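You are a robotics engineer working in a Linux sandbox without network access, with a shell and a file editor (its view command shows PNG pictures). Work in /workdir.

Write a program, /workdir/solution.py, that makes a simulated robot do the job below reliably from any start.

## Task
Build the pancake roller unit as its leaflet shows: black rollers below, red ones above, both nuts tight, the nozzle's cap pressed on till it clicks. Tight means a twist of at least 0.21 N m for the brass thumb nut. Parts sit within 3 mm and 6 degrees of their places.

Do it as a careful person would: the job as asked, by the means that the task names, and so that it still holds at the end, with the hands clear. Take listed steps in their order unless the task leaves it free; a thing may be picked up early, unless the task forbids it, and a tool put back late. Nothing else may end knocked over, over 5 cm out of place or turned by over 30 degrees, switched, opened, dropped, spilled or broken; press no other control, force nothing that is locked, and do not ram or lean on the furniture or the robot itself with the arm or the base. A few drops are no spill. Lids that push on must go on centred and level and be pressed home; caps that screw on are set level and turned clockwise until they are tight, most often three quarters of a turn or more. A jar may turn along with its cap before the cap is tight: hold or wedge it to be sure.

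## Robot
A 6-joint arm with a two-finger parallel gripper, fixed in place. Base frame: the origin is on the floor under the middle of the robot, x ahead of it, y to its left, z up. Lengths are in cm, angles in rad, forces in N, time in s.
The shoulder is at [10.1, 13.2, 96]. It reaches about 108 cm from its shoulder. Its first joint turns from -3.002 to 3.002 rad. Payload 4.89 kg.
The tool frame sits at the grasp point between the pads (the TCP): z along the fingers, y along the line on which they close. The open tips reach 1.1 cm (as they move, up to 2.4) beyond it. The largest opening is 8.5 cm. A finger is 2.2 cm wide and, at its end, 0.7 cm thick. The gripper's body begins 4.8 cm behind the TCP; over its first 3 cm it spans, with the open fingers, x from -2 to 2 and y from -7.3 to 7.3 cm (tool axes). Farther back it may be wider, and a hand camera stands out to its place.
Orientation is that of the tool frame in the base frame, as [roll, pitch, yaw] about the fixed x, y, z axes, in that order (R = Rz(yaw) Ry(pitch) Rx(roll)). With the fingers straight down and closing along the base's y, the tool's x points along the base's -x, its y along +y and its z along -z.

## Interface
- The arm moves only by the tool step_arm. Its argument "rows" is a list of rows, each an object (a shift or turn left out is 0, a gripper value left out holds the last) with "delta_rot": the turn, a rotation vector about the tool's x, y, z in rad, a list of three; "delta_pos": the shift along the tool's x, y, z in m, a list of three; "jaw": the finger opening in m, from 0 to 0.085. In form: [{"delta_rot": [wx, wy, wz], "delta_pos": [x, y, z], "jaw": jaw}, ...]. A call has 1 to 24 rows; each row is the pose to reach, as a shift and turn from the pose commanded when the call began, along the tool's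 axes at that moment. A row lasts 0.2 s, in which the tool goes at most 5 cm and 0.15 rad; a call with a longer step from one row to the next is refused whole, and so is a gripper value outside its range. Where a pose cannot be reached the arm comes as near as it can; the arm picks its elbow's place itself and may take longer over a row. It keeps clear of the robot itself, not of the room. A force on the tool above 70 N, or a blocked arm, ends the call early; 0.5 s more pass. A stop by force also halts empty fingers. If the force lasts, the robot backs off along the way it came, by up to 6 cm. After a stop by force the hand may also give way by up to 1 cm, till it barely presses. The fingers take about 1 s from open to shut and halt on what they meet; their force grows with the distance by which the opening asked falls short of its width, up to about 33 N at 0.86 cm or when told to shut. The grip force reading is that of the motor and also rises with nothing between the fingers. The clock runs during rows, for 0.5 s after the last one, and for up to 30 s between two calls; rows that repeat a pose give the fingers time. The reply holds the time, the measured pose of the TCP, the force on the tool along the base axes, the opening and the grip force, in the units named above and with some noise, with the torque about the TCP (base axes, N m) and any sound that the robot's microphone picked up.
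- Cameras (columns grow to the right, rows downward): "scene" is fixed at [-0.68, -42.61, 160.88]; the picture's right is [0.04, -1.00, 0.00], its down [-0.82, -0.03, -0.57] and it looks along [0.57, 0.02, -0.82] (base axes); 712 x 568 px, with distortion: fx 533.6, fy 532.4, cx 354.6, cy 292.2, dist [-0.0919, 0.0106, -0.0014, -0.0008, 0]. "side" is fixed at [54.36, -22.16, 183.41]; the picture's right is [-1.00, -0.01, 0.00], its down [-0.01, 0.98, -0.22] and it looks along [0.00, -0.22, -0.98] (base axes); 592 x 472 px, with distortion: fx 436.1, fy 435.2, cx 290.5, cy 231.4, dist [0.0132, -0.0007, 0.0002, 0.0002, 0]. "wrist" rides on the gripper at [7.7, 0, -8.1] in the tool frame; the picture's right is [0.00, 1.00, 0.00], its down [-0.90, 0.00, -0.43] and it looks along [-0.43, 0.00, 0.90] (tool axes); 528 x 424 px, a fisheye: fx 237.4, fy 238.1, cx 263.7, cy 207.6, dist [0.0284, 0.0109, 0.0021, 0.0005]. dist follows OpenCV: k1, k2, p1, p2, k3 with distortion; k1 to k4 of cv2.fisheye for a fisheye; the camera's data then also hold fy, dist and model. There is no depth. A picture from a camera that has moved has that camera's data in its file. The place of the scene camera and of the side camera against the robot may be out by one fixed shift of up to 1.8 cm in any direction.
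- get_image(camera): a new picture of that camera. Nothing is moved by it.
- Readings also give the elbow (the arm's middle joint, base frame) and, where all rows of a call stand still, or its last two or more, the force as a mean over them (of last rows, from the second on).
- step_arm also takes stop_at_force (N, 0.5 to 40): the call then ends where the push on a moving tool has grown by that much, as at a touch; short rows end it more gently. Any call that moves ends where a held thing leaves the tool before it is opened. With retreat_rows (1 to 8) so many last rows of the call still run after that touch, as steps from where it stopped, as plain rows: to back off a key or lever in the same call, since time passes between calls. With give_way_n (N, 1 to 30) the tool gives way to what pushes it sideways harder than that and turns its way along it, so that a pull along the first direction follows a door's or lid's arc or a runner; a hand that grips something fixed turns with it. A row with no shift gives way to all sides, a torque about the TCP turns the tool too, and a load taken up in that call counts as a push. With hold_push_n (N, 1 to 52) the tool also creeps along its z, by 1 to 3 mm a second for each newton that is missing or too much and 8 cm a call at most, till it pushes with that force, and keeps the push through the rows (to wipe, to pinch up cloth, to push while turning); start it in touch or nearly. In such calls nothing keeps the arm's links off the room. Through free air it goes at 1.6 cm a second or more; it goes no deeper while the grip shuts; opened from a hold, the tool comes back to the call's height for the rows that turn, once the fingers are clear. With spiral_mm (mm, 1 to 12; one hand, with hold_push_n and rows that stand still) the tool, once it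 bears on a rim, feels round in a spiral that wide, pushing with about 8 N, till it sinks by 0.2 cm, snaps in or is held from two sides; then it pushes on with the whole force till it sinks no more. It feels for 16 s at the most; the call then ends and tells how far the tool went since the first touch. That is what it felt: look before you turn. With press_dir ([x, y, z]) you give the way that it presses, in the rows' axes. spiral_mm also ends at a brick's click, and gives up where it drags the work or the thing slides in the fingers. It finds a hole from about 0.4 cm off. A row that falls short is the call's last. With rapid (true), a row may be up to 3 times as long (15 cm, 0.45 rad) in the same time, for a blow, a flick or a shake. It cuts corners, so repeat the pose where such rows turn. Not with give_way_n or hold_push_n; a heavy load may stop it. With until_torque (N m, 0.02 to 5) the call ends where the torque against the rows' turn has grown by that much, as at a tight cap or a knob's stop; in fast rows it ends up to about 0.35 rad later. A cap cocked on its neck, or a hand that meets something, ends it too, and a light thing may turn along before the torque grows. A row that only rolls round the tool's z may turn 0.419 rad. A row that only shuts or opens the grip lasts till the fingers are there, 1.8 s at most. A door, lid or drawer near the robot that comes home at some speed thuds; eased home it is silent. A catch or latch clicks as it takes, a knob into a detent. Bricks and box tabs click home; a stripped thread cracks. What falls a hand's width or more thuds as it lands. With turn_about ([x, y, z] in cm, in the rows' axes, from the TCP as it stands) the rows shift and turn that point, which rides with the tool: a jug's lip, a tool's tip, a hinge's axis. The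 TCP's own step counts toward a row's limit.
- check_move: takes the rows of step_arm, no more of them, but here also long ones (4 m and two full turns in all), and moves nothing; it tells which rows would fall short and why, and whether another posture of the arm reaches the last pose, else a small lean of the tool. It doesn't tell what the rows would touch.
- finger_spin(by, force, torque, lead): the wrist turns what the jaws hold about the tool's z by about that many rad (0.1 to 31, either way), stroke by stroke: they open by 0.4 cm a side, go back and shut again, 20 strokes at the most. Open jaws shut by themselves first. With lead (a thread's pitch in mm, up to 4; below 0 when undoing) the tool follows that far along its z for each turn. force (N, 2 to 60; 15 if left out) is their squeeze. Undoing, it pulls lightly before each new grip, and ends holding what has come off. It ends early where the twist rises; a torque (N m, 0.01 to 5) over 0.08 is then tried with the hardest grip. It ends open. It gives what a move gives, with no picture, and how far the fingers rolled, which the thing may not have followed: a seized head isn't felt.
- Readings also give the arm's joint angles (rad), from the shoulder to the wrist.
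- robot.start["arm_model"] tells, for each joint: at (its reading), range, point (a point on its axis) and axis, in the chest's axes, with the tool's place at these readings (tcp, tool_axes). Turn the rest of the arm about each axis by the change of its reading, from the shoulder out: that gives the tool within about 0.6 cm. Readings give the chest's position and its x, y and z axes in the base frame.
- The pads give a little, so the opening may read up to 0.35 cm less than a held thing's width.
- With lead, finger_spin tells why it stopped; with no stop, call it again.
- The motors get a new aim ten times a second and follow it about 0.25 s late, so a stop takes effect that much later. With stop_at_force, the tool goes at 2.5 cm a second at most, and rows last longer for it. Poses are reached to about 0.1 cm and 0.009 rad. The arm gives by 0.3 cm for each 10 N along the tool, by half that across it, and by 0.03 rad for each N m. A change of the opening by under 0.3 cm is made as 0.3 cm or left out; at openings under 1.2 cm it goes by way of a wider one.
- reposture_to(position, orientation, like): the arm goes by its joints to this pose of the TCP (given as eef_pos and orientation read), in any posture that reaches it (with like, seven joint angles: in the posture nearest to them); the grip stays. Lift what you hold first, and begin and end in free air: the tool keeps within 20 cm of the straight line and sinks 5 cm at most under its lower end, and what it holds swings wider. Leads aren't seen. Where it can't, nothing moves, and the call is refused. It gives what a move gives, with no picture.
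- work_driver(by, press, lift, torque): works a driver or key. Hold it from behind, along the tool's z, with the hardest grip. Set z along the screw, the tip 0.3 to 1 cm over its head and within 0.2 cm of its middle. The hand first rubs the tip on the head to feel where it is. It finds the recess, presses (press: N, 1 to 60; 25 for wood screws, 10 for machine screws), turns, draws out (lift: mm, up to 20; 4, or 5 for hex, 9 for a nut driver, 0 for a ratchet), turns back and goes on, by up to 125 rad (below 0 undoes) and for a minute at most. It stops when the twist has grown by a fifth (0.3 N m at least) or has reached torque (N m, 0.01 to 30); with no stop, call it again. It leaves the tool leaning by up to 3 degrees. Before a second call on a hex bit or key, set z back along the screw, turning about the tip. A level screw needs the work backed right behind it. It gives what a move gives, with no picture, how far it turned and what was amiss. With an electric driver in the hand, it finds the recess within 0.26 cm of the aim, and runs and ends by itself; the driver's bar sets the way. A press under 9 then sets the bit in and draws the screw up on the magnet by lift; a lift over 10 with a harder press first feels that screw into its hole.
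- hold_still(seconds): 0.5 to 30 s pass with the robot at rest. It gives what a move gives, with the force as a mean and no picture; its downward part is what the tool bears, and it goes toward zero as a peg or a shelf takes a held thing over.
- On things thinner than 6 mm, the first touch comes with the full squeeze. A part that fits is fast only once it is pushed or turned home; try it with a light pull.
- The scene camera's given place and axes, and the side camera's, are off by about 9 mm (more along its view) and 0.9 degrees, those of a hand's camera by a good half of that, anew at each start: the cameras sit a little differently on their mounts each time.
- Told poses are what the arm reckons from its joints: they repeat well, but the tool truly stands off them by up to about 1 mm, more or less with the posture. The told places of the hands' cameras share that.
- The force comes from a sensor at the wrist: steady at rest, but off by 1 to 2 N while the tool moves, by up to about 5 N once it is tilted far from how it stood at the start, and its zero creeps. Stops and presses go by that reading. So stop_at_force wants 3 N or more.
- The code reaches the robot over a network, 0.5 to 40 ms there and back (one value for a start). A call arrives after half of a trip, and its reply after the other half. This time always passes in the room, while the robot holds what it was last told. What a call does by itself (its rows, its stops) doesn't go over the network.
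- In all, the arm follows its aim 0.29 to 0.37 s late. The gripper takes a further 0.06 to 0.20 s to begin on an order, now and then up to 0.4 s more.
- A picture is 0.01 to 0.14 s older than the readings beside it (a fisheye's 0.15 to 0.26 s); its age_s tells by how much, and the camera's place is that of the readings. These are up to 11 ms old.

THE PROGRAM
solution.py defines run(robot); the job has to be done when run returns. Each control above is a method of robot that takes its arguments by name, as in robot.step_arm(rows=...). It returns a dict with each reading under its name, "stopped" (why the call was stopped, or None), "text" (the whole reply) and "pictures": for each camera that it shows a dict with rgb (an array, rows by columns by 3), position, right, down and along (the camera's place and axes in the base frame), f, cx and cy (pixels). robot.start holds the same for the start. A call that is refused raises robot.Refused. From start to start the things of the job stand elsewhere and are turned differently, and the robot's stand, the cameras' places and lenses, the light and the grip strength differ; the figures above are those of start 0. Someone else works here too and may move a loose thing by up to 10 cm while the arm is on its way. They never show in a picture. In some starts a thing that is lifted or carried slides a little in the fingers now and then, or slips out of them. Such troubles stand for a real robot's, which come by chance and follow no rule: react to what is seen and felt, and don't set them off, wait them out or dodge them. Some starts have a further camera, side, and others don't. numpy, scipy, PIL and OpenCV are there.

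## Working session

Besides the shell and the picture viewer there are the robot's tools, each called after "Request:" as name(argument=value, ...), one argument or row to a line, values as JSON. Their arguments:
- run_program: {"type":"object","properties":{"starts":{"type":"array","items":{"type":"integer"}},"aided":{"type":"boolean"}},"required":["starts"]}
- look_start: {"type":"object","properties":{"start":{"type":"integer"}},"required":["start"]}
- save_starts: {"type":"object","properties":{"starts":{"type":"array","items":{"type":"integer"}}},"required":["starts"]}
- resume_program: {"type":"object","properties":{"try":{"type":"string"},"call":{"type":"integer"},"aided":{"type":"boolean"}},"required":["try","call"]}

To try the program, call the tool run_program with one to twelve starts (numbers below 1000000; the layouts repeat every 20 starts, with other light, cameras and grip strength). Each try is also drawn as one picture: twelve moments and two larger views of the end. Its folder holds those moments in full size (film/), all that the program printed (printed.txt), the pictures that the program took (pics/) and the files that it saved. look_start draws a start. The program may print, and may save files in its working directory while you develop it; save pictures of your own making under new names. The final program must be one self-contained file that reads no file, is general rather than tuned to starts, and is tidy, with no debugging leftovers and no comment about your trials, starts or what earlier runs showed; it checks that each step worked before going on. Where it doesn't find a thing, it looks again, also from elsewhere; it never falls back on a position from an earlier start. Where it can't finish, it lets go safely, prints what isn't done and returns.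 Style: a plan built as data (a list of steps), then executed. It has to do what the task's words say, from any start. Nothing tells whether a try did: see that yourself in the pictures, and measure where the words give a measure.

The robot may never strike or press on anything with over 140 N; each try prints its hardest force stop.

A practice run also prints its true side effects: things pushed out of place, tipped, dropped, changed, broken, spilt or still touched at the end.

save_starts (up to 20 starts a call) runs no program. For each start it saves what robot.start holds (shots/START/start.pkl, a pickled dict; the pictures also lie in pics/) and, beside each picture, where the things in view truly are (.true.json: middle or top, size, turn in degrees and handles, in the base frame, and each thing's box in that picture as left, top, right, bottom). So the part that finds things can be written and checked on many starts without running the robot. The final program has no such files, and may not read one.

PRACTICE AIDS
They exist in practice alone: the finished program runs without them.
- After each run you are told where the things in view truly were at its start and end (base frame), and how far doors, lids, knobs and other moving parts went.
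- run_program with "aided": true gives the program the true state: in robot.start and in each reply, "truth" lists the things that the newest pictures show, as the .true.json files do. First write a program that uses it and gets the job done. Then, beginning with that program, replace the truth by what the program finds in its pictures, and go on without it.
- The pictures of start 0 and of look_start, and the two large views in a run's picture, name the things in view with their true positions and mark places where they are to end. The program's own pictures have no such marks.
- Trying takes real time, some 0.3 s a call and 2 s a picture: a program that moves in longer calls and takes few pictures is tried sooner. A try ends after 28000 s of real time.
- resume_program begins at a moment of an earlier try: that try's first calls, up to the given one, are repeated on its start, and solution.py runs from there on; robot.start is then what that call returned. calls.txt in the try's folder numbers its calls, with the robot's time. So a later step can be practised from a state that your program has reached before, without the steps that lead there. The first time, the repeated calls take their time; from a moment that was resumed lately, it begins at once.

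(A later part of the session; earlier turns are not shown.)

View /tmp/a.png

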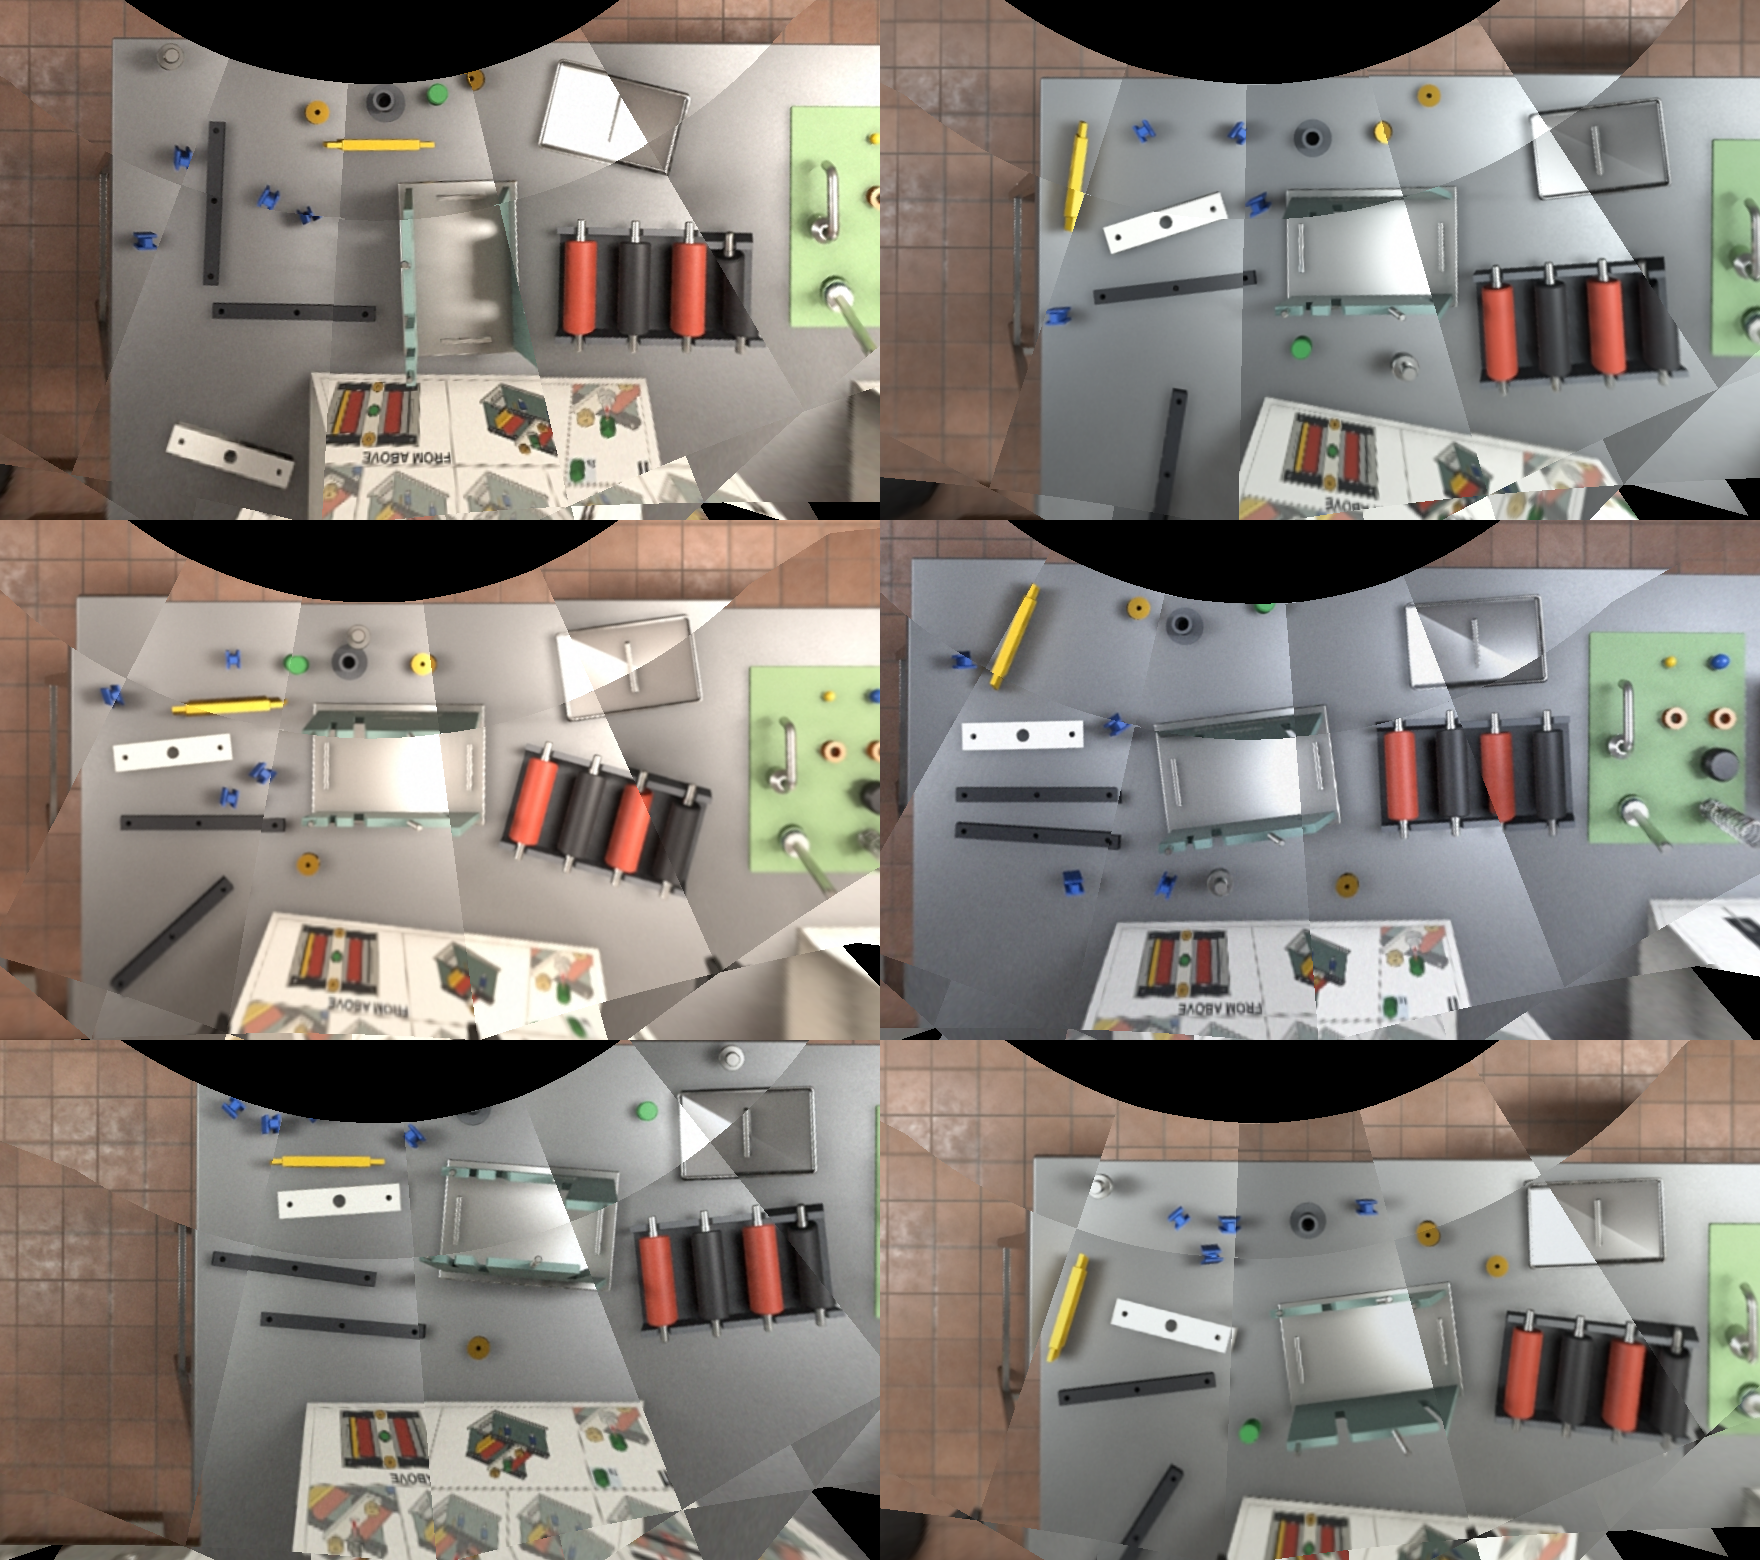

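```bash
cd /workdir; ls; ls src dev runs; cat src/a_geom.py src/b_shape.py
```

```text
dev
pics
runs
shots
solution.py
src
start0
t1.py
dev:
M0.npy
M1.npy
cal0.py
cal1.py
cal2.py
cal3.py
cal4.py
cal5.py
data.py
e1.py
e2.py
e3.py
e4.py
geo.py
lib.py
m0.npy
mos.py
mot.py
v1.py
v2.py
v3.py

runs:
002_start0
003_start0
004_start0
005_start0
005_start3
006_start1
006_start10
006_start2
006_start4
006_start5
006_start6
006_start7
006_start8
006_start9
007_start11
007_start12
007_start13
007_start14
007_start15
007_start16
007_start17
007_start18
007_start19

src:
a_geom.py
b_shape.py
d_view.py
f_arm.py
"""Builds the pancake roller unit in the order of its leaflet.

Lengths are in cm, angles in rad, poses are 4 x 4 matrices in the base frame.
Parts are found by colour and outline, then measured by fitting their edges in
pictures of the hand camera, whose mount is calibrated on the way.
"""
from dataclasses import dataclass, field

import cv2
import numpy as np
from scipy.spatial.transform import Rotation

X, Y, Z = np.eye(3)


# ---------------------------------------------------------------- geometry

def pose(p=(0, 0, 0), yaw=0.0, rotvec=None):
    T = np.eye(4)
    T[:3, :3] = Rotation.from_rotvec(yaw * Z if rotvec is None else rotvec).as_matrix()
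    T[:3, 3] = p
    return T


def shifted(T, by):
    """The pose T moved along the base axes."""
    return pose(by) @ T


def inv(T):
    return np.linalg.inv(T)


def apply(T, points):
    return np.asarray(points, float) @ T[:3, :3].T + T[:3, 3]


def rotvec_of(R):
    return Rotation.from_matrix(R[:3, :3]).as_rotvec()


def yaw_of(T):
    return np.arctan2(T[1, 0], T[0, 0])


def wrap(angle, period=2 * np.pi):
    return (angle + period / 2) % period - period / 2


def norm(v):
    return np.linalg.norm(v, axis=-1)


def unit(v):
    return v / (norm(v)[..., None] + 1e-12)


def heading(yaw):
    return np.array([np.cos(yaw), np.sin(yaw), 0.0])


def hand_pose(p, yaw, pitch=0.0):
    """Fingers down with the camera's side towards yaw; pitch raises that side."""
    return pose(p, yaw) @ pose(rotvec=np.pi * X) @ pose(rotvec=pitch * Y)


# ------------------------------------------------------------------ shapes

class Shape:
    """Convex solids that hide and collide, and the edges that a picture shows."""

    def __init__(self, spacing=0.4):
        self.spacing = spacing
        self.solids = []
        self.corners = []
        self.cones = []
        self.edges = np.zeros((0, 4, 3))

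    def _edge(self, points, tangent, normal_a, normal_b):
        rows = np.stack(np.broadcast_arrays(points, tangent, normal_a, normal_b), 1)
        self.edges = np.concatenate([self.edges, rows])

    def line(self, a, b, normal_a, normal_b):
        a, b = np.array(a, float), np.array(b, float)
        count = max(1, int(norm(b - a) / self.spacing))
        steps = (np.arange(count)[:, None] + 1.0) / (count + 1)
        self._edge(a + steps * (b - a), unit(b - a), normal_a, normal_b)
        return self

    def outline(self, polygon, axes, low, high):
        """Edges of an anticlockwise polygon in axes[:2], drawn out along axes[2]."""
        u, v, w = axes
        points = np.array(polygon, float) @ np.array([u, v])
        sides = unit(np.roll(points, -1, 0) - points)
        normals = np.cross(sides, np.cross(u, v))
        for i, a in enumerate(points):
            b = points[(i + 1) % len(points)]
            self.line(a + low * w, b + low * w, normals[i], -w)
            self.line(a + high * w, b + high * w, normals[i], w)
            if sides[i] @ sides[i - 1] < 0.6:
                self.line(a + low * w, a + high * w, normals[i], normals[i - 1])
        return self

    def prism(self, polygon, axes, low, high, edges=True):
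        u, v, w = axes
        points = np.array(polygon, float) @ np.array([u, v])
        normals = np.cross(unit(np.roll(points, -1, 0) - points), np.cross(u, v))
        self.solids.append((np.vstack([normals, w, -w]),
                            np.r_[(normals * points).sum(1), high, -low]))
        self.corners.append(np.vstack([points + low * w, points + high * w]))
        return self.outline(polygon, axes, low, high) if edges else self

    def box(self, xs, ys, zs, edges=True):
        polygon = [(xs[0], ys[0]), (xs[1], ys[0]), (xs[1], ys[1]), (xs[0], ys[1])]
        return self.prism(polygon, (X, Y, Z), *zs, edges=edges)

    def circle(self, centre, radius, face=Z, hole=False):
        count = max(12, int(2 * np.pi * radius / self.spacing))
        angles = 2 * np.pi * (np.arange(count)[:, None] + 0.5) / count
        out = np.cos(angles) * X + np.sin(angles) * np.cross(face, X)
        self._edge(np.array(centre) + radius * out, np.cross(face, out), face,
                   face if hole else out)
        return self

    def cylinder(self, centre, radius, span, axis=Z, rims=(True, True)):
        centre, side = np.array(centre, float), np.cross(axis, X)
        angles = np.arange(12) * np.pi / 6
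        ring = radius * np.c_[np.cos(angles), np.sin(angles)] + [centre @ X, centre @ side]
        self.prism(ring, (X, side, axis), *span, edges=False)
        self.cones.append((centre + span[0] * axis, centre + span[1] * axis, radius))
        for end, face, shown in zip(span, (-axis, axis), rims):
            if shown:
                self.circle(centre + end * axis, radius, face)
        return self

    def samples(self, eye):
        """Edge points that face the eye, their directions, and their outward sides."""
        points, tangents, a, b = self.edges.transpose(1, 0, 2)
        sight = unit(eye - points)
        face_a, face_b = (a * sight).sum(1), (b * sight).sum(1)
        keep = np.maximum(face_a, face_b) > 0.05
        rim = np.minimum(face_a, face_b) < 0.05
        found = [(points[keep], tangents[keep], ((a + b) * rim[:, None])[keep])]
        for start, end, radius in self.cones:
            axis = unit(end - start)
            across = (eye - start) - axis * ((eye - start) @ axis)
            if norm(across) < 1.3 * radius:
                continue
            near = radius / norm(across)
            count = max(2, int(norm(end - start) / self.spacing))
            along = start + (np.arange(count)[:, None] + 1.0) / (count + 1) * (end - start)
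            for sign in (-1, 1):
                out = near * unit(across) + sign * np.sqrt(1 - near ** 2) * np.cross(axis, unit(across))
                found.append((along + radius * out, np.tile(axis, (count, 1)), np.tile(out, (count, 1))))
        return [np.concatenate(column) for column in zip(*found)]

    def hides(self, eye, points, margin):
        """Which points lie behind the solids, grown by margin, as seen from the eye."""
        hidden = np.zeros(len(points), bool)
        for normals, offsets in self.solids:
            slope = (points - eye) @ normals.T
            room = offsets + margin - normals @ eye
            reach = room / np.where(np.abs(slope) < 1e-9, 1e-9, slope)
            enter = np.where(slope < 0, reach, 0).max(1)
            leave = np.where(slope >= 0, reach, 1).min(1)
            hidden |= enter < np.minimum(leave, 1)
        return hidden

    def distance(self, points):
        """About how far each point lies outside the solids."""
        gaps = [(points @ normals.T - offsets).max(1) for normals, offsets in self.solids]
        return np.min(gaps, 0)
```

```bash
cd /workdir; cat src/d_view.py src/f_arm.py; cat dev/lib.py dev/data.py
```

```text
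# ---------------------------------------------------------------- pictures

class View:
    """A picture with its lens, its told pose and the correction of its mount."""

    def __init__(self, picture, mount=None):
        self.rgb = np.asarray(picture["rgb"])[..., :3].astype(np.float32)
        axes = np.array([picture["right"], picture["down"], picture["along"]], float).T
        self.told = pose(picture["position"], rotvec=rotvec_of(axes))
        self.mount = np.eye(4) if mount is None else mount
        self.focal = np.array([picture["f"], picture.get("fy", picture["f"])])
        self.centre = np.array([picture["cx"], picture["cy"]])
        self.dist = np.array(picture.get("dist", np.zeros(5)), float)
        self.fisheye = picture.get("model") == "fisheye"
        self.size = np.array(self.rgb.shape[1::-1])
        self.blockers = []

    @property
    def pose(self):
        return self.told @ self.mount

    @property
    def eye(self):
        return self.pose[:3, 3]

    def project(self, points):
        x, y, z = np.moveaxis((points - self.eye) @ self.pose[:3, :3], -1, 0)
        if self.fisheye:
            r = np.hypot(x, y) + 1e-9
            angle = np.arctan2(r, z)
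            scale = angle * np.polyval(np.r_[self.dist[3::-1], 1], angle ** 2) / r
            flat = x * scale, y * scale
        else:
            z = np.maximum(z, 1e-3)
            x, y = np.clip(x / z, -1.3, 1.3), np.clip(y / z, -1.3, 1.3)
            k1, k2, p1, p2, k3 = self.dist
            r2 = x * x + y * y
            scale = np.polyval([k3, k2, k1, 1], r2)
            flat = (x * scale + 2 * p1 * x * y + p2 * (r2 + 2 * x * x),
                    y * scale + 2 * p2 * x * y + p1 * (r2 + 2 * y * y))
        return np.stack(flat, -1) * self.focal + self.centre

    def shows(self, points, border=4):
        """Which points lie inside the picture."""
        pixels = self.project(points)
        inside = ((pixels > border) & (pixels < self.size - 1 - border)).all(-1)
        if self.fisheye:
            inside &= norm(pixels - self.centre) < 0.5 * self.size[0] - border
        return inside

    def sees(self, points, others=()):
        """Which points lie inside the picture and are hidden by nothing known."""
        seen = self.shows(points)
        for shape, T, margin in self.blockers + list(others):
            back = inv(T)
            seen[seen] = ~shape.hides(apply(back, self.eye), apply(back, points[seen]), margin)
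        return seen

    def sample(self, pixels, image=None):
        pixels = pixels.astype(np.float32)
        return cv2.remap(self.rgb if image is None else image, pixels[..., 0], pixels[..., 1],
                         cv2.INTER_LINEAR, borderMode=cv2.BORDER_REPLICATE)


# ------------------------------------------------------------ edge fitting

STEP = 0.5


class Edges:
    """Contrast along the normals of a shape's edges in one view."""

    def __init__(self, view, shape, T, reach, others=()):
        points, tangents, outward = shape.samples(apply(inv(T), view.eye))
        points, tangents, outward = apply(T, points), tangents @ T[:3, :3].T, outward @ T[:3, :3].T
        seen = view.sees(points, [(shape, T, -0.03), *others])
        self.view, self.points, self.count = view, points[seen], int(seen.sum())
        self.offsets = np.arange(-reach - STEP, reach + 1.5 * STEP, STEP)
        if not self.count:
            return
        pixels = view.project(self.points)
        slopes = np.stack([(view.project(self.points + 0.01 * e) - pixels) / 0.01 for e in (X, Y, Z)], -1)
        along = unit(np.einsum("nij,nj->ni", slopes, tangents[seen]))
        normal = np.c_[along[:, 1], -along[:, 0]]
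        self.gain = np.einsum("ni,nij->nj", normal, slopes)
        side = np.sign((self.gain * outward[seen]).sum(1))
        self.rim = side != 0
        side[~self.rim] = 1
        normal, self.gain = normal * side[:, None], self.gain * side[:, None]
        steps = np.arange(-reach - 2 * STEP, reach + 2.5 * STEP, STEP)
        lines = pixels[:, None] + steps[:, None] * normal[:, None]
        self.colours = sum(view.sample(lines + k * along[:, None]) for k in (-1, 0, 1)) / 3
        level = np.sqrt(self.colours + 20) * 20
        self.contrast = norm(level[:, 2:] - level[:, :-2]) / np.sqrt(3)

    def peaks(self, spread):
        """The offset of the likeliest edge on each normal, and how much it counts."""
        c, rows = self.contrast, np.arange(self.count)
        crest = (c[:, 1:-1] >= c[:, :-2]) & (c[:, 1:-1] > c[:, 2:])
        worth = crest * np.sqrt(c[:, 1:-1]) * np.exp(-0.5 * (self.offsets[1:-1] / spread) ** 2)
        i = worth.argmax(1) + 1
        left, top, right = c[rows, i - 1], c[rows, i], c[rows, i + 1]
        fine = 0.5 * (left - right) / np.minimum(left - 2 * top + right, -1e-6)
        weight = np.clip((top - 2.5) / 6, 0, 1) * (worth.max(1) > 0)
        return self.offsets[i] + STEP * np.clip(fine, -1, 1), weight

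    def by_body(self, T):
        """Pixels per shift and turn of the body, along its own axes."""
        R = T[:3, :3]
        return np.hstack([self.gain @ R, np.cross(self.points - T[:3, 3], self.gain) @ R])

    def by_mount(self):
        return -self.by_body(self.view.pose)


def nudge(T, twist):
    return T @ pose(twist[:3], rotvec=twist[3:])


# --------------------------------------------------------------------- arm

SHOULDER = np.array([6.0, 0.0, 96.0])
SIDE_OFFSET, ARM_LENGTH, WRIST_LENGTH, HAND_LENGTH = 13.35, 81.0, 10.0, 24.2
ROLL_LIMIT = 2.95
ROW_SHIFT, ROW_TURN, CALL_ROWS = 4.0, 0.14, 20


class Trouble(Exception):
    """A step did not work as it should."""


def wrist_frame(position, fingers):
    """The centre of the wrist, the arm's radial direction, and the wrist's axis."""
    centre = position - HAND_LENGTH * fingers - SHOULDER
    bearing = np.arctan2(centre[1], centre[0]) - np.arcsin(SIDE_OFFSET / max(norm(centre[:2]), 20))
    return centre, heading(bearing), unit(np.cross(fingers, heading(bearing + np.pi / 2)))


def spare_reach(T):
    centre, radial, axis = wrist_frame(T[:3, 3], T[:3, 2])
    centre = centre - WRIST_LENGTH * axis
    return ARM_LENGTH - np.hypot(centre @ radial, centre[2])


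def roll_of(T):
    """The angle of the last joint."""
    axis = wrist_frame(T[:3, 3], T[:3, 2])[2]
    return np.arctan2(np.cross(T[:3, 0], axis) @ T[:3, 2], -axis @ T[:3, 0])


def rolled_pose(position, fingers, roll):
    axis = wrist_frame(position, fingers)[2]
    T = pose(position)
    T[:3, :3] = np.c_[-axis, np.cross(axis, fingers), fingers]
    return T @ pose(yaw=roll)


def reachable(T, spare=0.0):
    return spare_reach(T) >= spare and abs(roll_of(T)) <= ROLL_LIMIT


def drawn_in(T):
    """The pose T, moved towards the shoulder if the arm is too short for it."""
    for _ in range(4):
        T = shifted(T, min(spare_reach(T), 0) * unit((T[:3, 3] - SHOULDER) * [1, 1, 0]))
    return T


def straight(a, b, step=ROW_SHIFT):
    """Poses from a to b along a line."""
    change = inv(a) @ b
    shift, turn = change[:3, 3], rotvec_of(change)
    count = int(max(norm(shift) / step, norm(turn) / ROW_TURN)) + 1
    return [a @ pose(shift * k / count, rotvec=turn * k / count) for k in range(1, count + 1)]


def sweep(a, b):
    """Poses from a to b that keep the last joint off its stop and the arm in reach."""
    ends = [np.r_[T[:3, 3], T[:3, 2], roll_of(T)] for T in (a, b)]
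    count = int(max(norm(ends[1][:3] - ends[0][:3]) / 3, abs(ends[1][6] - ends[0][6]) / 0.11,
                    norm(rotvec_of(inv(a) @ b)) / 0.11)) + 1
    path = [a]
    for v in np.linspace(*ends, count + 1)[1:]:
        path += straight(path[-1], drawn_in(rolled_pose(v[:3], unit(v[3:6]), v[6])))
    return path[1:]


class Arm:
    """Moves the hand to poses in the base frame and keeps its last readings."""

    def __init__(self, robot):
        self.robot = robot
        self.read(robot.start)
        self.aim = self.pose

    def read(self, reply):
        self.reply = reply
        self.pose = pose(reply["eef_pos"], rotvec=Rotation.from_euler("xyz", reply["orientation"]).as_rotvec())
        self.opening = reply["grip_width"]
        self.force = np.array(reply["force"], float)
        return reply

    def follow(self, path, jaw=None, rest=0, **options):
        """Runs through the poses; False if the arm was stopped on the way."""
        path = path + path[-1:] * rest
        while path:
            count = len(path) if len(path) <= CALL_ROWS + rest and len(path) <= 22 else CALL_ROWS
            chunk, path = path[:count], path[count:]
            changes = [inv(self.aim) @ T for T in chunk]
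            rows = [{"delta_pos": (T[:3, 3] / 100).tolist(), "delta_rot": rotvec_of(T).tolist()}
                    for T in changes]
            if jaw is not None:
                rows[0]["jaw"] = float(jaw) / 100
            reply = self.read(self.robot.step_arm(rows=rows, **options))
            self.aim = chunk[-1]
            if reply["stopped"] or "out of reach" in reply["text"]:
                self.aim = self.pose
                return False
        return True

import glob,pickle,json,os
src=''.join(open(f).read() for f in sorted(glob.glob('/workdir/src/[a-z]_*.py')))
exec(compile(src,'solution','exec'))
def ortho(v,T,xr,yr,res,axes=(X,Y),img=None):
    xs=np.arange(xr[0],xr[1],res)+res/2; ys=np.arange(yr[1],yr[0],-res)-res/2
    A,B=np.meshgrid(xs,ys); P=apply(T,A[...,None]*axes[0]+B[...,None]*axes[1])
    uv=v.project(P).astype(np.float32)
    return np.clip(cv2.remap(v.rgb if img is None else img,uv[...,0],uv[...,1],cv2.INTER_CUBIC),0,255).astype(np.uint8)
def grid(im,xr,yr,res,step=1.0):
    im=im.copy()
    for x in np.arange(np.ceil(xr[0]/step)*step,xr[1],step):
        for y in np.arange(np.ceil(yr[0]/step)*step,yr[1],step):
            cv2.circle(im,(int((x-xr[0])/res),int((yr[1]-y)/res)),1,(255,0,255),-1)
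        cv2.putText(im,f'{x:g}',(int((x-xr[0])/res)-6,10),0,0.35,(255,255,0))
    for y in np.arange(np.ceil(yr[0]/step)*step,yr[1],step): cv2.putText(im,f'{y:g}',(0,int((yr[1]-y)/res)+4),0,0.35,(255,255,0))
    return im
def save(name,rows):
    rows=[np.hstack([np.pad(i,((0,max(j.shape[0] for j in r)-i.shape[0]),(0,0),(0,0))) for i in r]) for r in rows]
    w=max(r.shape[1] for r in rows)
    cv2.imwrite(name,np.vstack([np.pad(r,((0,0),(0,w-r.shape[1]),(0,0))) for r in rows])[...,::-1].astype(np.uint8))
def overlay(v,items,k=3,pad=12,gain=1.0):
    pts=[]
    for shape,T in items:
        e=Edges(v,shape,T,2,[(s,t,0.0) for s,t in items if s is not shape or t is not T])
        if e.count: pts.append(v.project(e.points))
    if not pts: return np.zeros((10,10,3),np.uint8)
    pts=np.vstack(pts); lo=np.maximum(pts.min(0)-pad,0).astype(int); hi=np.minimum(pts.max(0)+pad,v.size).astype(int)
    im=np.clip(gain*cv2.resize(v.rgb[lo[1]:hi[1],lo[0]:hi[0]],None,fx=k,fy=k,interpolation=cv2.INTER_CUBIC),0,255).astype(np.uint8)
    for p in pts: cv2.circle(im,tuple((((p-lo+.5)*k-.5)*16).astype(int)),16,(255,0,255),-1,cv2.LINE_AA,4)
    return im
def gfit(build,x0,obs,sig,M,free_mount=True,sched=(6,4,3,2,1.5,1.2,1,1),verbose=True):
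    """build(x)-> dict name:(shape,T); obs: list (name,view). dims+poses by finite differences"""
    x=np.array(x0,float); sig=np.array(sig,float)
    for spread in sched:
        B=build(x); Bs=[]
        for j in range(len(x)):
            d=x.copy(); d[j]+=1e-6; Bs.append(build(d))
        J=[];r=[];w=[];per=[]
        for name,v in obs:
            sh,T=B[name][:2]
            if len(B[name])>2: T=v.hand@T
            e=Edges(v,sh,T,max(2,2*spread))
            if not e.count: continue
            m,ww=e.peaks(spread)
            eye=apply(inv(T),v.eye); P0=apply(T,sh.samples(eye)[0])
            idx=np.array([np.argmin(norm(P0-p)) for p in e.points])
            cols=[]
            for b in Bs:
                T1=b[name][1] if len(b[name])==2 else v.hand@b[name][1]
                P1=apply(T1,b[name][0].samples(apply(inv(T1),v.eye))[0])
                cols.append(((P1[idx]-P0[idx])*e.gain).sum(1)/1e-6 if len(P1)==len(P0) else np.zeros(e.count))
            J.append(np.c_[np.array(cols).T,e.by_mount()*free_mount]); r.append(m); w.append(ww)
            per.append((name,round(float(np.median(np.abs(m[ww>.5]))),2) if (ww>.5).any() else None))
        J=np.vstack(J);r=np.concatenate(r);w=np.concatenate(w); d=np.zeros(J.shape[1])
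        for _ in range(6):
            W=w/(1+((r-J@d)/(0.4*spread))**2)**2
            pr=1/np.r_[sig,[.5]*3,[.02]*3]**2
            d=np.linalg.solve(J.T@(W[:,None]*J)+np.diag(pr),J.T@(W*r))
        x+=d[:-6]; M[:]=nudge(M,d[-6:])
    if verbose: print(per); print('mount',M[:3,3].round(3),rotvec_of(M).round(4))
    return x
from lib import *
def loadpic(f):
    d=json.load(open(f[:-4]+'.json')); d['rgb']=cv2.imread(f)[...,::-1].copy(); return d
def rundir(s): return glob.glob(f'/workdir/runs/00[567]_start{s}')[0]
def pics(s): return [loadpic(f) for f in sorted(glob.glob(rundir(s)+'/pics/*_wrist.png'))[1:]]
def start(s): return pickle.load(open(f'/workdir/shots/{s}/start.pkl','rb'))
def truth(s):
    th={}
    for f in glob.glob(f'/workdir/shots/{s}/pics/*.true.json'):
        for t in json.load(open(f))['things']: th[(t['name'],tuple(t['centre']))]=t
    return list(th.values())
```

```bash
cd /workdir; cat dev/cal3.py dev/cal5.py dev/e4.py dev/mos.py
```

```text
from lib import *
L=pickle.load(open('../runs/003_start0/log.pkl','rb'))
M=np.load('M0.npy'); V=[View(c,M) for t,c,o in L]
fing=Shape().box((-1.3,1.3),(4.1,7.5),(-5,1.4)).box((-1.3,1.3),(-7.5,-4.1),(-5,1.4)).box((-2,2),(-7.3,7.3),(-8,-3))
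for v,l in zip(V,L):
    o=l[2]; v.hand=pose(o['eef_pos'],rotvec=Rotation.from_euler('xyz',o['orientation']).as_rotvec()); v.blockers=[(fing,v.hand,0.1)]
P=dict(x=64.7,y=-44.9,yaw=np.radians(-135),hl=10.01,top=10,yi=5.7,yo=6.7,sx=4.7,sw=.57,sb=4.85,wx=7.3,ww=.35,wb=7.3,base=1.2,bx=10.81,by=7.5,stud=13.2,rs=.3,px=9.,rp=.28,pin=11.,ridge=9.,rw=.2,rl=3.,rh=1.7)
def frame(x):
    d=dict(zip(P,x)); s=Shape(.45); c=.15; t=d['top']
    poly=[(-d['hl'],d['base']),(d['hl'],d['base']),(d['hl'],t)]
    xs=[d['hl']]
    for m,w,b in ((d['wx'],d['ww'],d['wb']),(d['sx'],d['sw'],d['sb']),(-d['sx'],d['sw'],d['sb'])):
        poly+=[(m+w+c,t),(m+w,t-2*c),(m+w,b),(m-w,b),(m-w,t-2*c),(m-w-c,t)]
        for y in ((d['yi'],d['yo']),(-d['yo'],-d['yi'])):
            s.box((m+w,xs[-1]),y,(0,t),False); s.box((m-w-.1,m+w+.1),y,(0,b),False)
        xs.append(m-w)
    poly+=[(-d['hl'],t)]
    for y in ((d['yi'],d['yo']),(-d['yo'],-d['yi'])):
        s.box((-d['hl'],xs[-1]),y,(0,t),False); s.outline(poly,(X,Z,Y),*y); ym=np.mean(y)
        s.cylinder((0,ym,0),d['rs'],(t,d['stud']),rims=(0,1))
        for k in(-1,1): s.cylinder((k*d['px'],ym,0),d['rp'],(t,d['pin']),rims=(0,1))
    s.box((-d['bx'],d['bx']),(-d['by'],d['by']),(0,d['base']))
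    for k in (-1,1): s.box((k*d['ridge']-d['rw'],k*d['ridge']+d['rw']),(-d['rl'],d['rl']),(d['base'],d['rh']))
    return dict(f=(s,pose((d['x'],d['y'],74),d['yaw'])))
if __name__=='__main__':
    obs=[('f',V[i]) for i in range(16)]
    x=gfit(frame,list(P.values()),obs,[1]*len(P),M,sched=(3,2.5,2,1.5,1.5,1,1,1))
    print({k:round(float(v),3) for k,v in zip(P,x)}); np.save('M1.npy',M)
    B=frame(x); ims=[overlay(V[i],[B['f']],3,gain=1.4) for i in (1,6,10)]
    save('/tmp/a.png',[ims[:1],ims[1:]])
from lib import *
import cal3,cal4
V=cal3.V; W=cal4.V; M=np.load('M1.npy')
for v in V+W[:13]: v.mount=M
for v in W[:13]: v.blockers=[(cal3.fing,v.hand,.1)]
def do(P,f,views,sched=(3,2,2,1.5,1,1,1),show=(0,1),k=4,fix=()):
    x=gfit(lambda x:{'a':f(**dict(zip(P,x)))},list(P.values()),[('a',v) for v in views],[1e-4 if k in fix else .3 for k in P],M,False,sched,False)
    print(f.__name__,{k:round(float(v),3) for k,v in zip(P,x)})
    r=f(**dict(zip(P,x)))
    return [overlay(views[i],[(r[0],r[1] if len(r)==2 else views[i].hand@r[1])],k,6,1.5) for i in show]
def spacer(x,y,yaw,hx,hy,iy,z0,z1,cx,cy,top):
    s=Shape(.2).box((-hx,hx),(iy,hy),(z0,z1)).box((-hx,hx),(-hy,-iy),(z0,z1)).box((-cx,cx),(-cy,cy),(z0,top),False).outline([(-cx,-cy),(cx,-cy),(cx,cy),(-cx,cy)],(X,Y,Z),2.9,top)
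    return s,pose((x,y,74),yaw)
def nozzle(x,y,r1,f0,f1,r2,top,r0):
    return Shape(.2).cylinder((0,0,0),r1,(f0,f1)).cylinder((0,0,0),r2,(f1,top)).cylinder((0,0,0),r0,(.8,f0),rims=(0,0)),pose((x,y,74))
def nut(x,y,r,z0,z1,h): return Shape(.2).cylinder((0,0,0),r,(z0,z1)).circle((0,0,z1),h,hole=True),pose((x,y,74))
def cap(x,y,r,z1): return Shape(.2).cylinder((0,0,0),r,(0,z1)),pose((x,y,74))
def stand(x,y,r,z0,r1,z1,h): return Shape(.2).cylinder((0,0,0),r,(0,z0)).cylinder((0,0,0),r1,(z0,z1)).circle((0,0,z1),h,hole=True),pose((x,y,74))
def roller(x,y,z,yaw,r,hl,ra,ha): return Shape(.3).cylinder((0,0,0),r,(-hl,hl),Y).cylinder((0,0,0),ra,(hl,ha),Y,(0,1)).cylinder((0,0,0),ra,(-ha,-hl),Y,(1,0)),pose((x,y,z),yaw)
def wiper(x,y,yaw,hx,hl,z0,z1,tx,tl,t0,t1): return Shape(.3).box((-hx,hx),(-hl,hl),(z0,z1)).box((-tx,tx),(hl,tl),(t0,t1)).box((-tx,tx),(-tl,-hl),(t0,t1)),pose((x,y,74),yaw)
def keeper(x,y,yaw,hl,hw,z1,px,r,r0): return Shape(.2).box((-hl,hl),(-hw,hw),(0,z1)).circle((px,0,z1),r,hole=True).circle((-px,0,z1),r,hole=True).circle((0,0,z1),r0,hole=True),pose((x,y,74),yaw)
def pan(x,y,yaw,hx,hy,rim,fx,fy,z0,w,l,top):
    s=Shape(.3).box((-w,w),(-l,l),(z0,top))
    for a,b,z in ((hx,hy,rim),(fx,fy,z0)):
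        for k in(-1,1): s.line((k*a,-b+.5,z),(k*a,b-.5,z),Z,Z).line((-a+.5,k*b,z),(a-.5,k*b,z),Z,Z)
    return s,pose((x,y,74),yaw)
D=np.radians
r1=do(dict(x=28,y=-62.9,yaw=D(134),hx=1.1,hy=.85,iy=.55,z0=.2,z1=3.,cx=.45,cy=.48,top=3.2),spacer,[V[i] for i in range(16,22)]+W[9:11],show=(0,6,7))
r1+=do(dict(x=44.8,y=-63.2,r1=1.5,f0=2.,f1=3.2,r2=.75,top=4.8,r0=.7),nozzle,[W[7],W[8],V[28],V[29],V[30],V[25]],show=(0,4))
r1+=do(dict(x=61.5,y=-24.4,r=1.4,z0=.3,z1=1.6,h=.3),nut,[W[11],V[37],V[38],V[39],V[6],V[7]],show=(0,))
r1+=do(dict(x=85.6,y=-46,r=1.1,z1=2.),cap,[V[i] for i in (3,4,12,14,15,46,47,49,7)],sched=(8,6,4,3,2,1.5,1,1),show=(1,6))
c=V[6]; from geo import Cam
p=Cam(dict(cal3.L[6][1],position=c.eye,right=c.pose[:3,0],down=c.pose[:3,1],along=c.pose[:3,2])).onz(np.array([370/2+60,97/2]),74.3); print(p)
r1+=do(dict(x=p[0],y=p[1],r=2.4,z0=.4,r1=1.1,z1=3,h=.7),stand,[V[i] for i in (6,1,2,7,8,10,12)],sched=(6,4,3,2,1.5,1,1),show=(1,))
r2=do(dict(x=80.2,y=-36.5,z=76.5,yaw=D(-135),r=1.8,hl=5.3,ra=.5,ha=7.5),roller,[V[i] for i in (46,47,48,50,51,0,3)],k=2)
r2+=do(dict(x=35.88,y=-56.38,yaw=D(100),hx=.6,hl=5.25,z0=0,z1=2.6,tx=.3,tl=6.9,t0=0.1,t1=2.6),wiper,[V[i] for i in range(22,28)],show=(1,4),k=2)
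r2+=do(dict(x=76.15,y=-55.9,yaw=D(-130),hl=10.2,hw=.9,z1=1,px=9.1,r=.37,r0=.37),keeper,[V[i] for i in (3,4,5,9,11,13)],show=(1,),k=3)
r3=do(dict(x=77.5,y=-13.5,yaw=D(-112),hx=8.5,hy=5.5,rim=1.4,fx=7.9,fy=4.9,z0=.1,w=.25,l=3,top=1.8),pan,[V[i] for i in range(40,46)]+[W[12]],show=(1,6),k=2)
for i in (0,1,2,3,4,5):
    v=W[i]; v.blockers=[]; j=cal4.L[i][2]['grip_width']/2
    def fingers(tip,fx,g,t,ln,dy):
        s=Shape(.2)
        for k in (-1,1):
            a,b=k*g+dy,k*(g+t)+dy
            s.line((fx,a,tip),(fx,b,tip),X,X).line((fx,a,tip),(fx,a,tip-ln),X,X).line((fx,b,tip),(fx,b,tip-ln),X,X).line((fx,a,tip-ln),(fx,b,tip-ln),X,X).line((fx,a,tip),(-fx,a,tip),X,X)
        return s,np.eye(4),1
    im=do(dict(tip=2.42-5.7+np.sqrt(5.7**2-(j-.6)**2),fx=1.1,g=j,t=.65,ln=3.75,dy=0),fingers,[v],show=(0,),k=3,fix=('fx',),sched=(3,2,1.5,1,1,1))
    if i==3: r3+=im
save('/tmp/a.png',[r1,r2,r3])
def run(robot):
    arm=Arm(robot)
    fr=[t for t in robot.start['truth'] if t['name']=='roller frame'][0]
    F=pose([*fr['centre'][:2],74],np.radians(fr['yaw']))
    d=F[:3,3]-SHOULDER; b0=np.arctan2(d[1],d[0])
    def look(T):
        if not arm.follow(sweep(arm.aim,T),rest=1): print('STOP',arm.reply['text'])
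        print(round(roll_of(arm.pose),3),arm.reply['joint angles'][-1],round(spare_reach(arm.pose),2),arm.reply['joint angles'][3])
        robot.get_image(camera='wrist')
    bs=np.radians([-38,-21,-4,13,30])
    for r,bb in ((58,bs),(75,bs[::-1])):
        for b in bb:
            H=hand_pose((0,0,0),b0+b+np.pi,-0.17)
            H[:3,3]=SHOULDER*[1,1,0]+r*heading(b0+b)+106*Z-H[:3,:3]@[7.7,0,-8.1]
            look(H)
    Ts=[hand_pose(F[:3,3]+18.5*Z-3*heading(yaw_of(F)+k*np.pi/2+.3),yaw_of(F)+k*np.pi/2+.3) for k in range(4)]
    for T in sorted(Ts,key=roll_of):
        look(rolled_pose(T[:3,3],-Z,np.clip(roll_of(T),-2.9,2.9)))
from data import *
rows=[]
for ss in ((3,6),(13,14),(16,19)):
    r=[]
    for s in ss:
        P=pics(s); V=[View(p) for p in P[:10]]
        T=pose((62,-44,75),np.radians(45)); xr,yr,res=(-55,55),(-35,30),.125
        xs=np.arange(*xr,res); ys=np.arange(yr[1],yr[0],-res); A,B=np.meshgrid(xs,ys); G=apply(T,np.stack([A,B,0*A],-1))
        best=np.zeros(A.shape); out=np.zeros(A.shape+(3,),np.float32)
        for v in V:
            uv=v.project(G); w=(v.eye[2]-75)/norm(G-v.eye)*v.shows(G)*(uv[...,1]<245)
            m=w>best; out[m]=v.sample(uv)[m]; best=np.maximum(best,w)
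        r.append(out)
    rows.append(r)
save('/tmp/a.png',rows)
```

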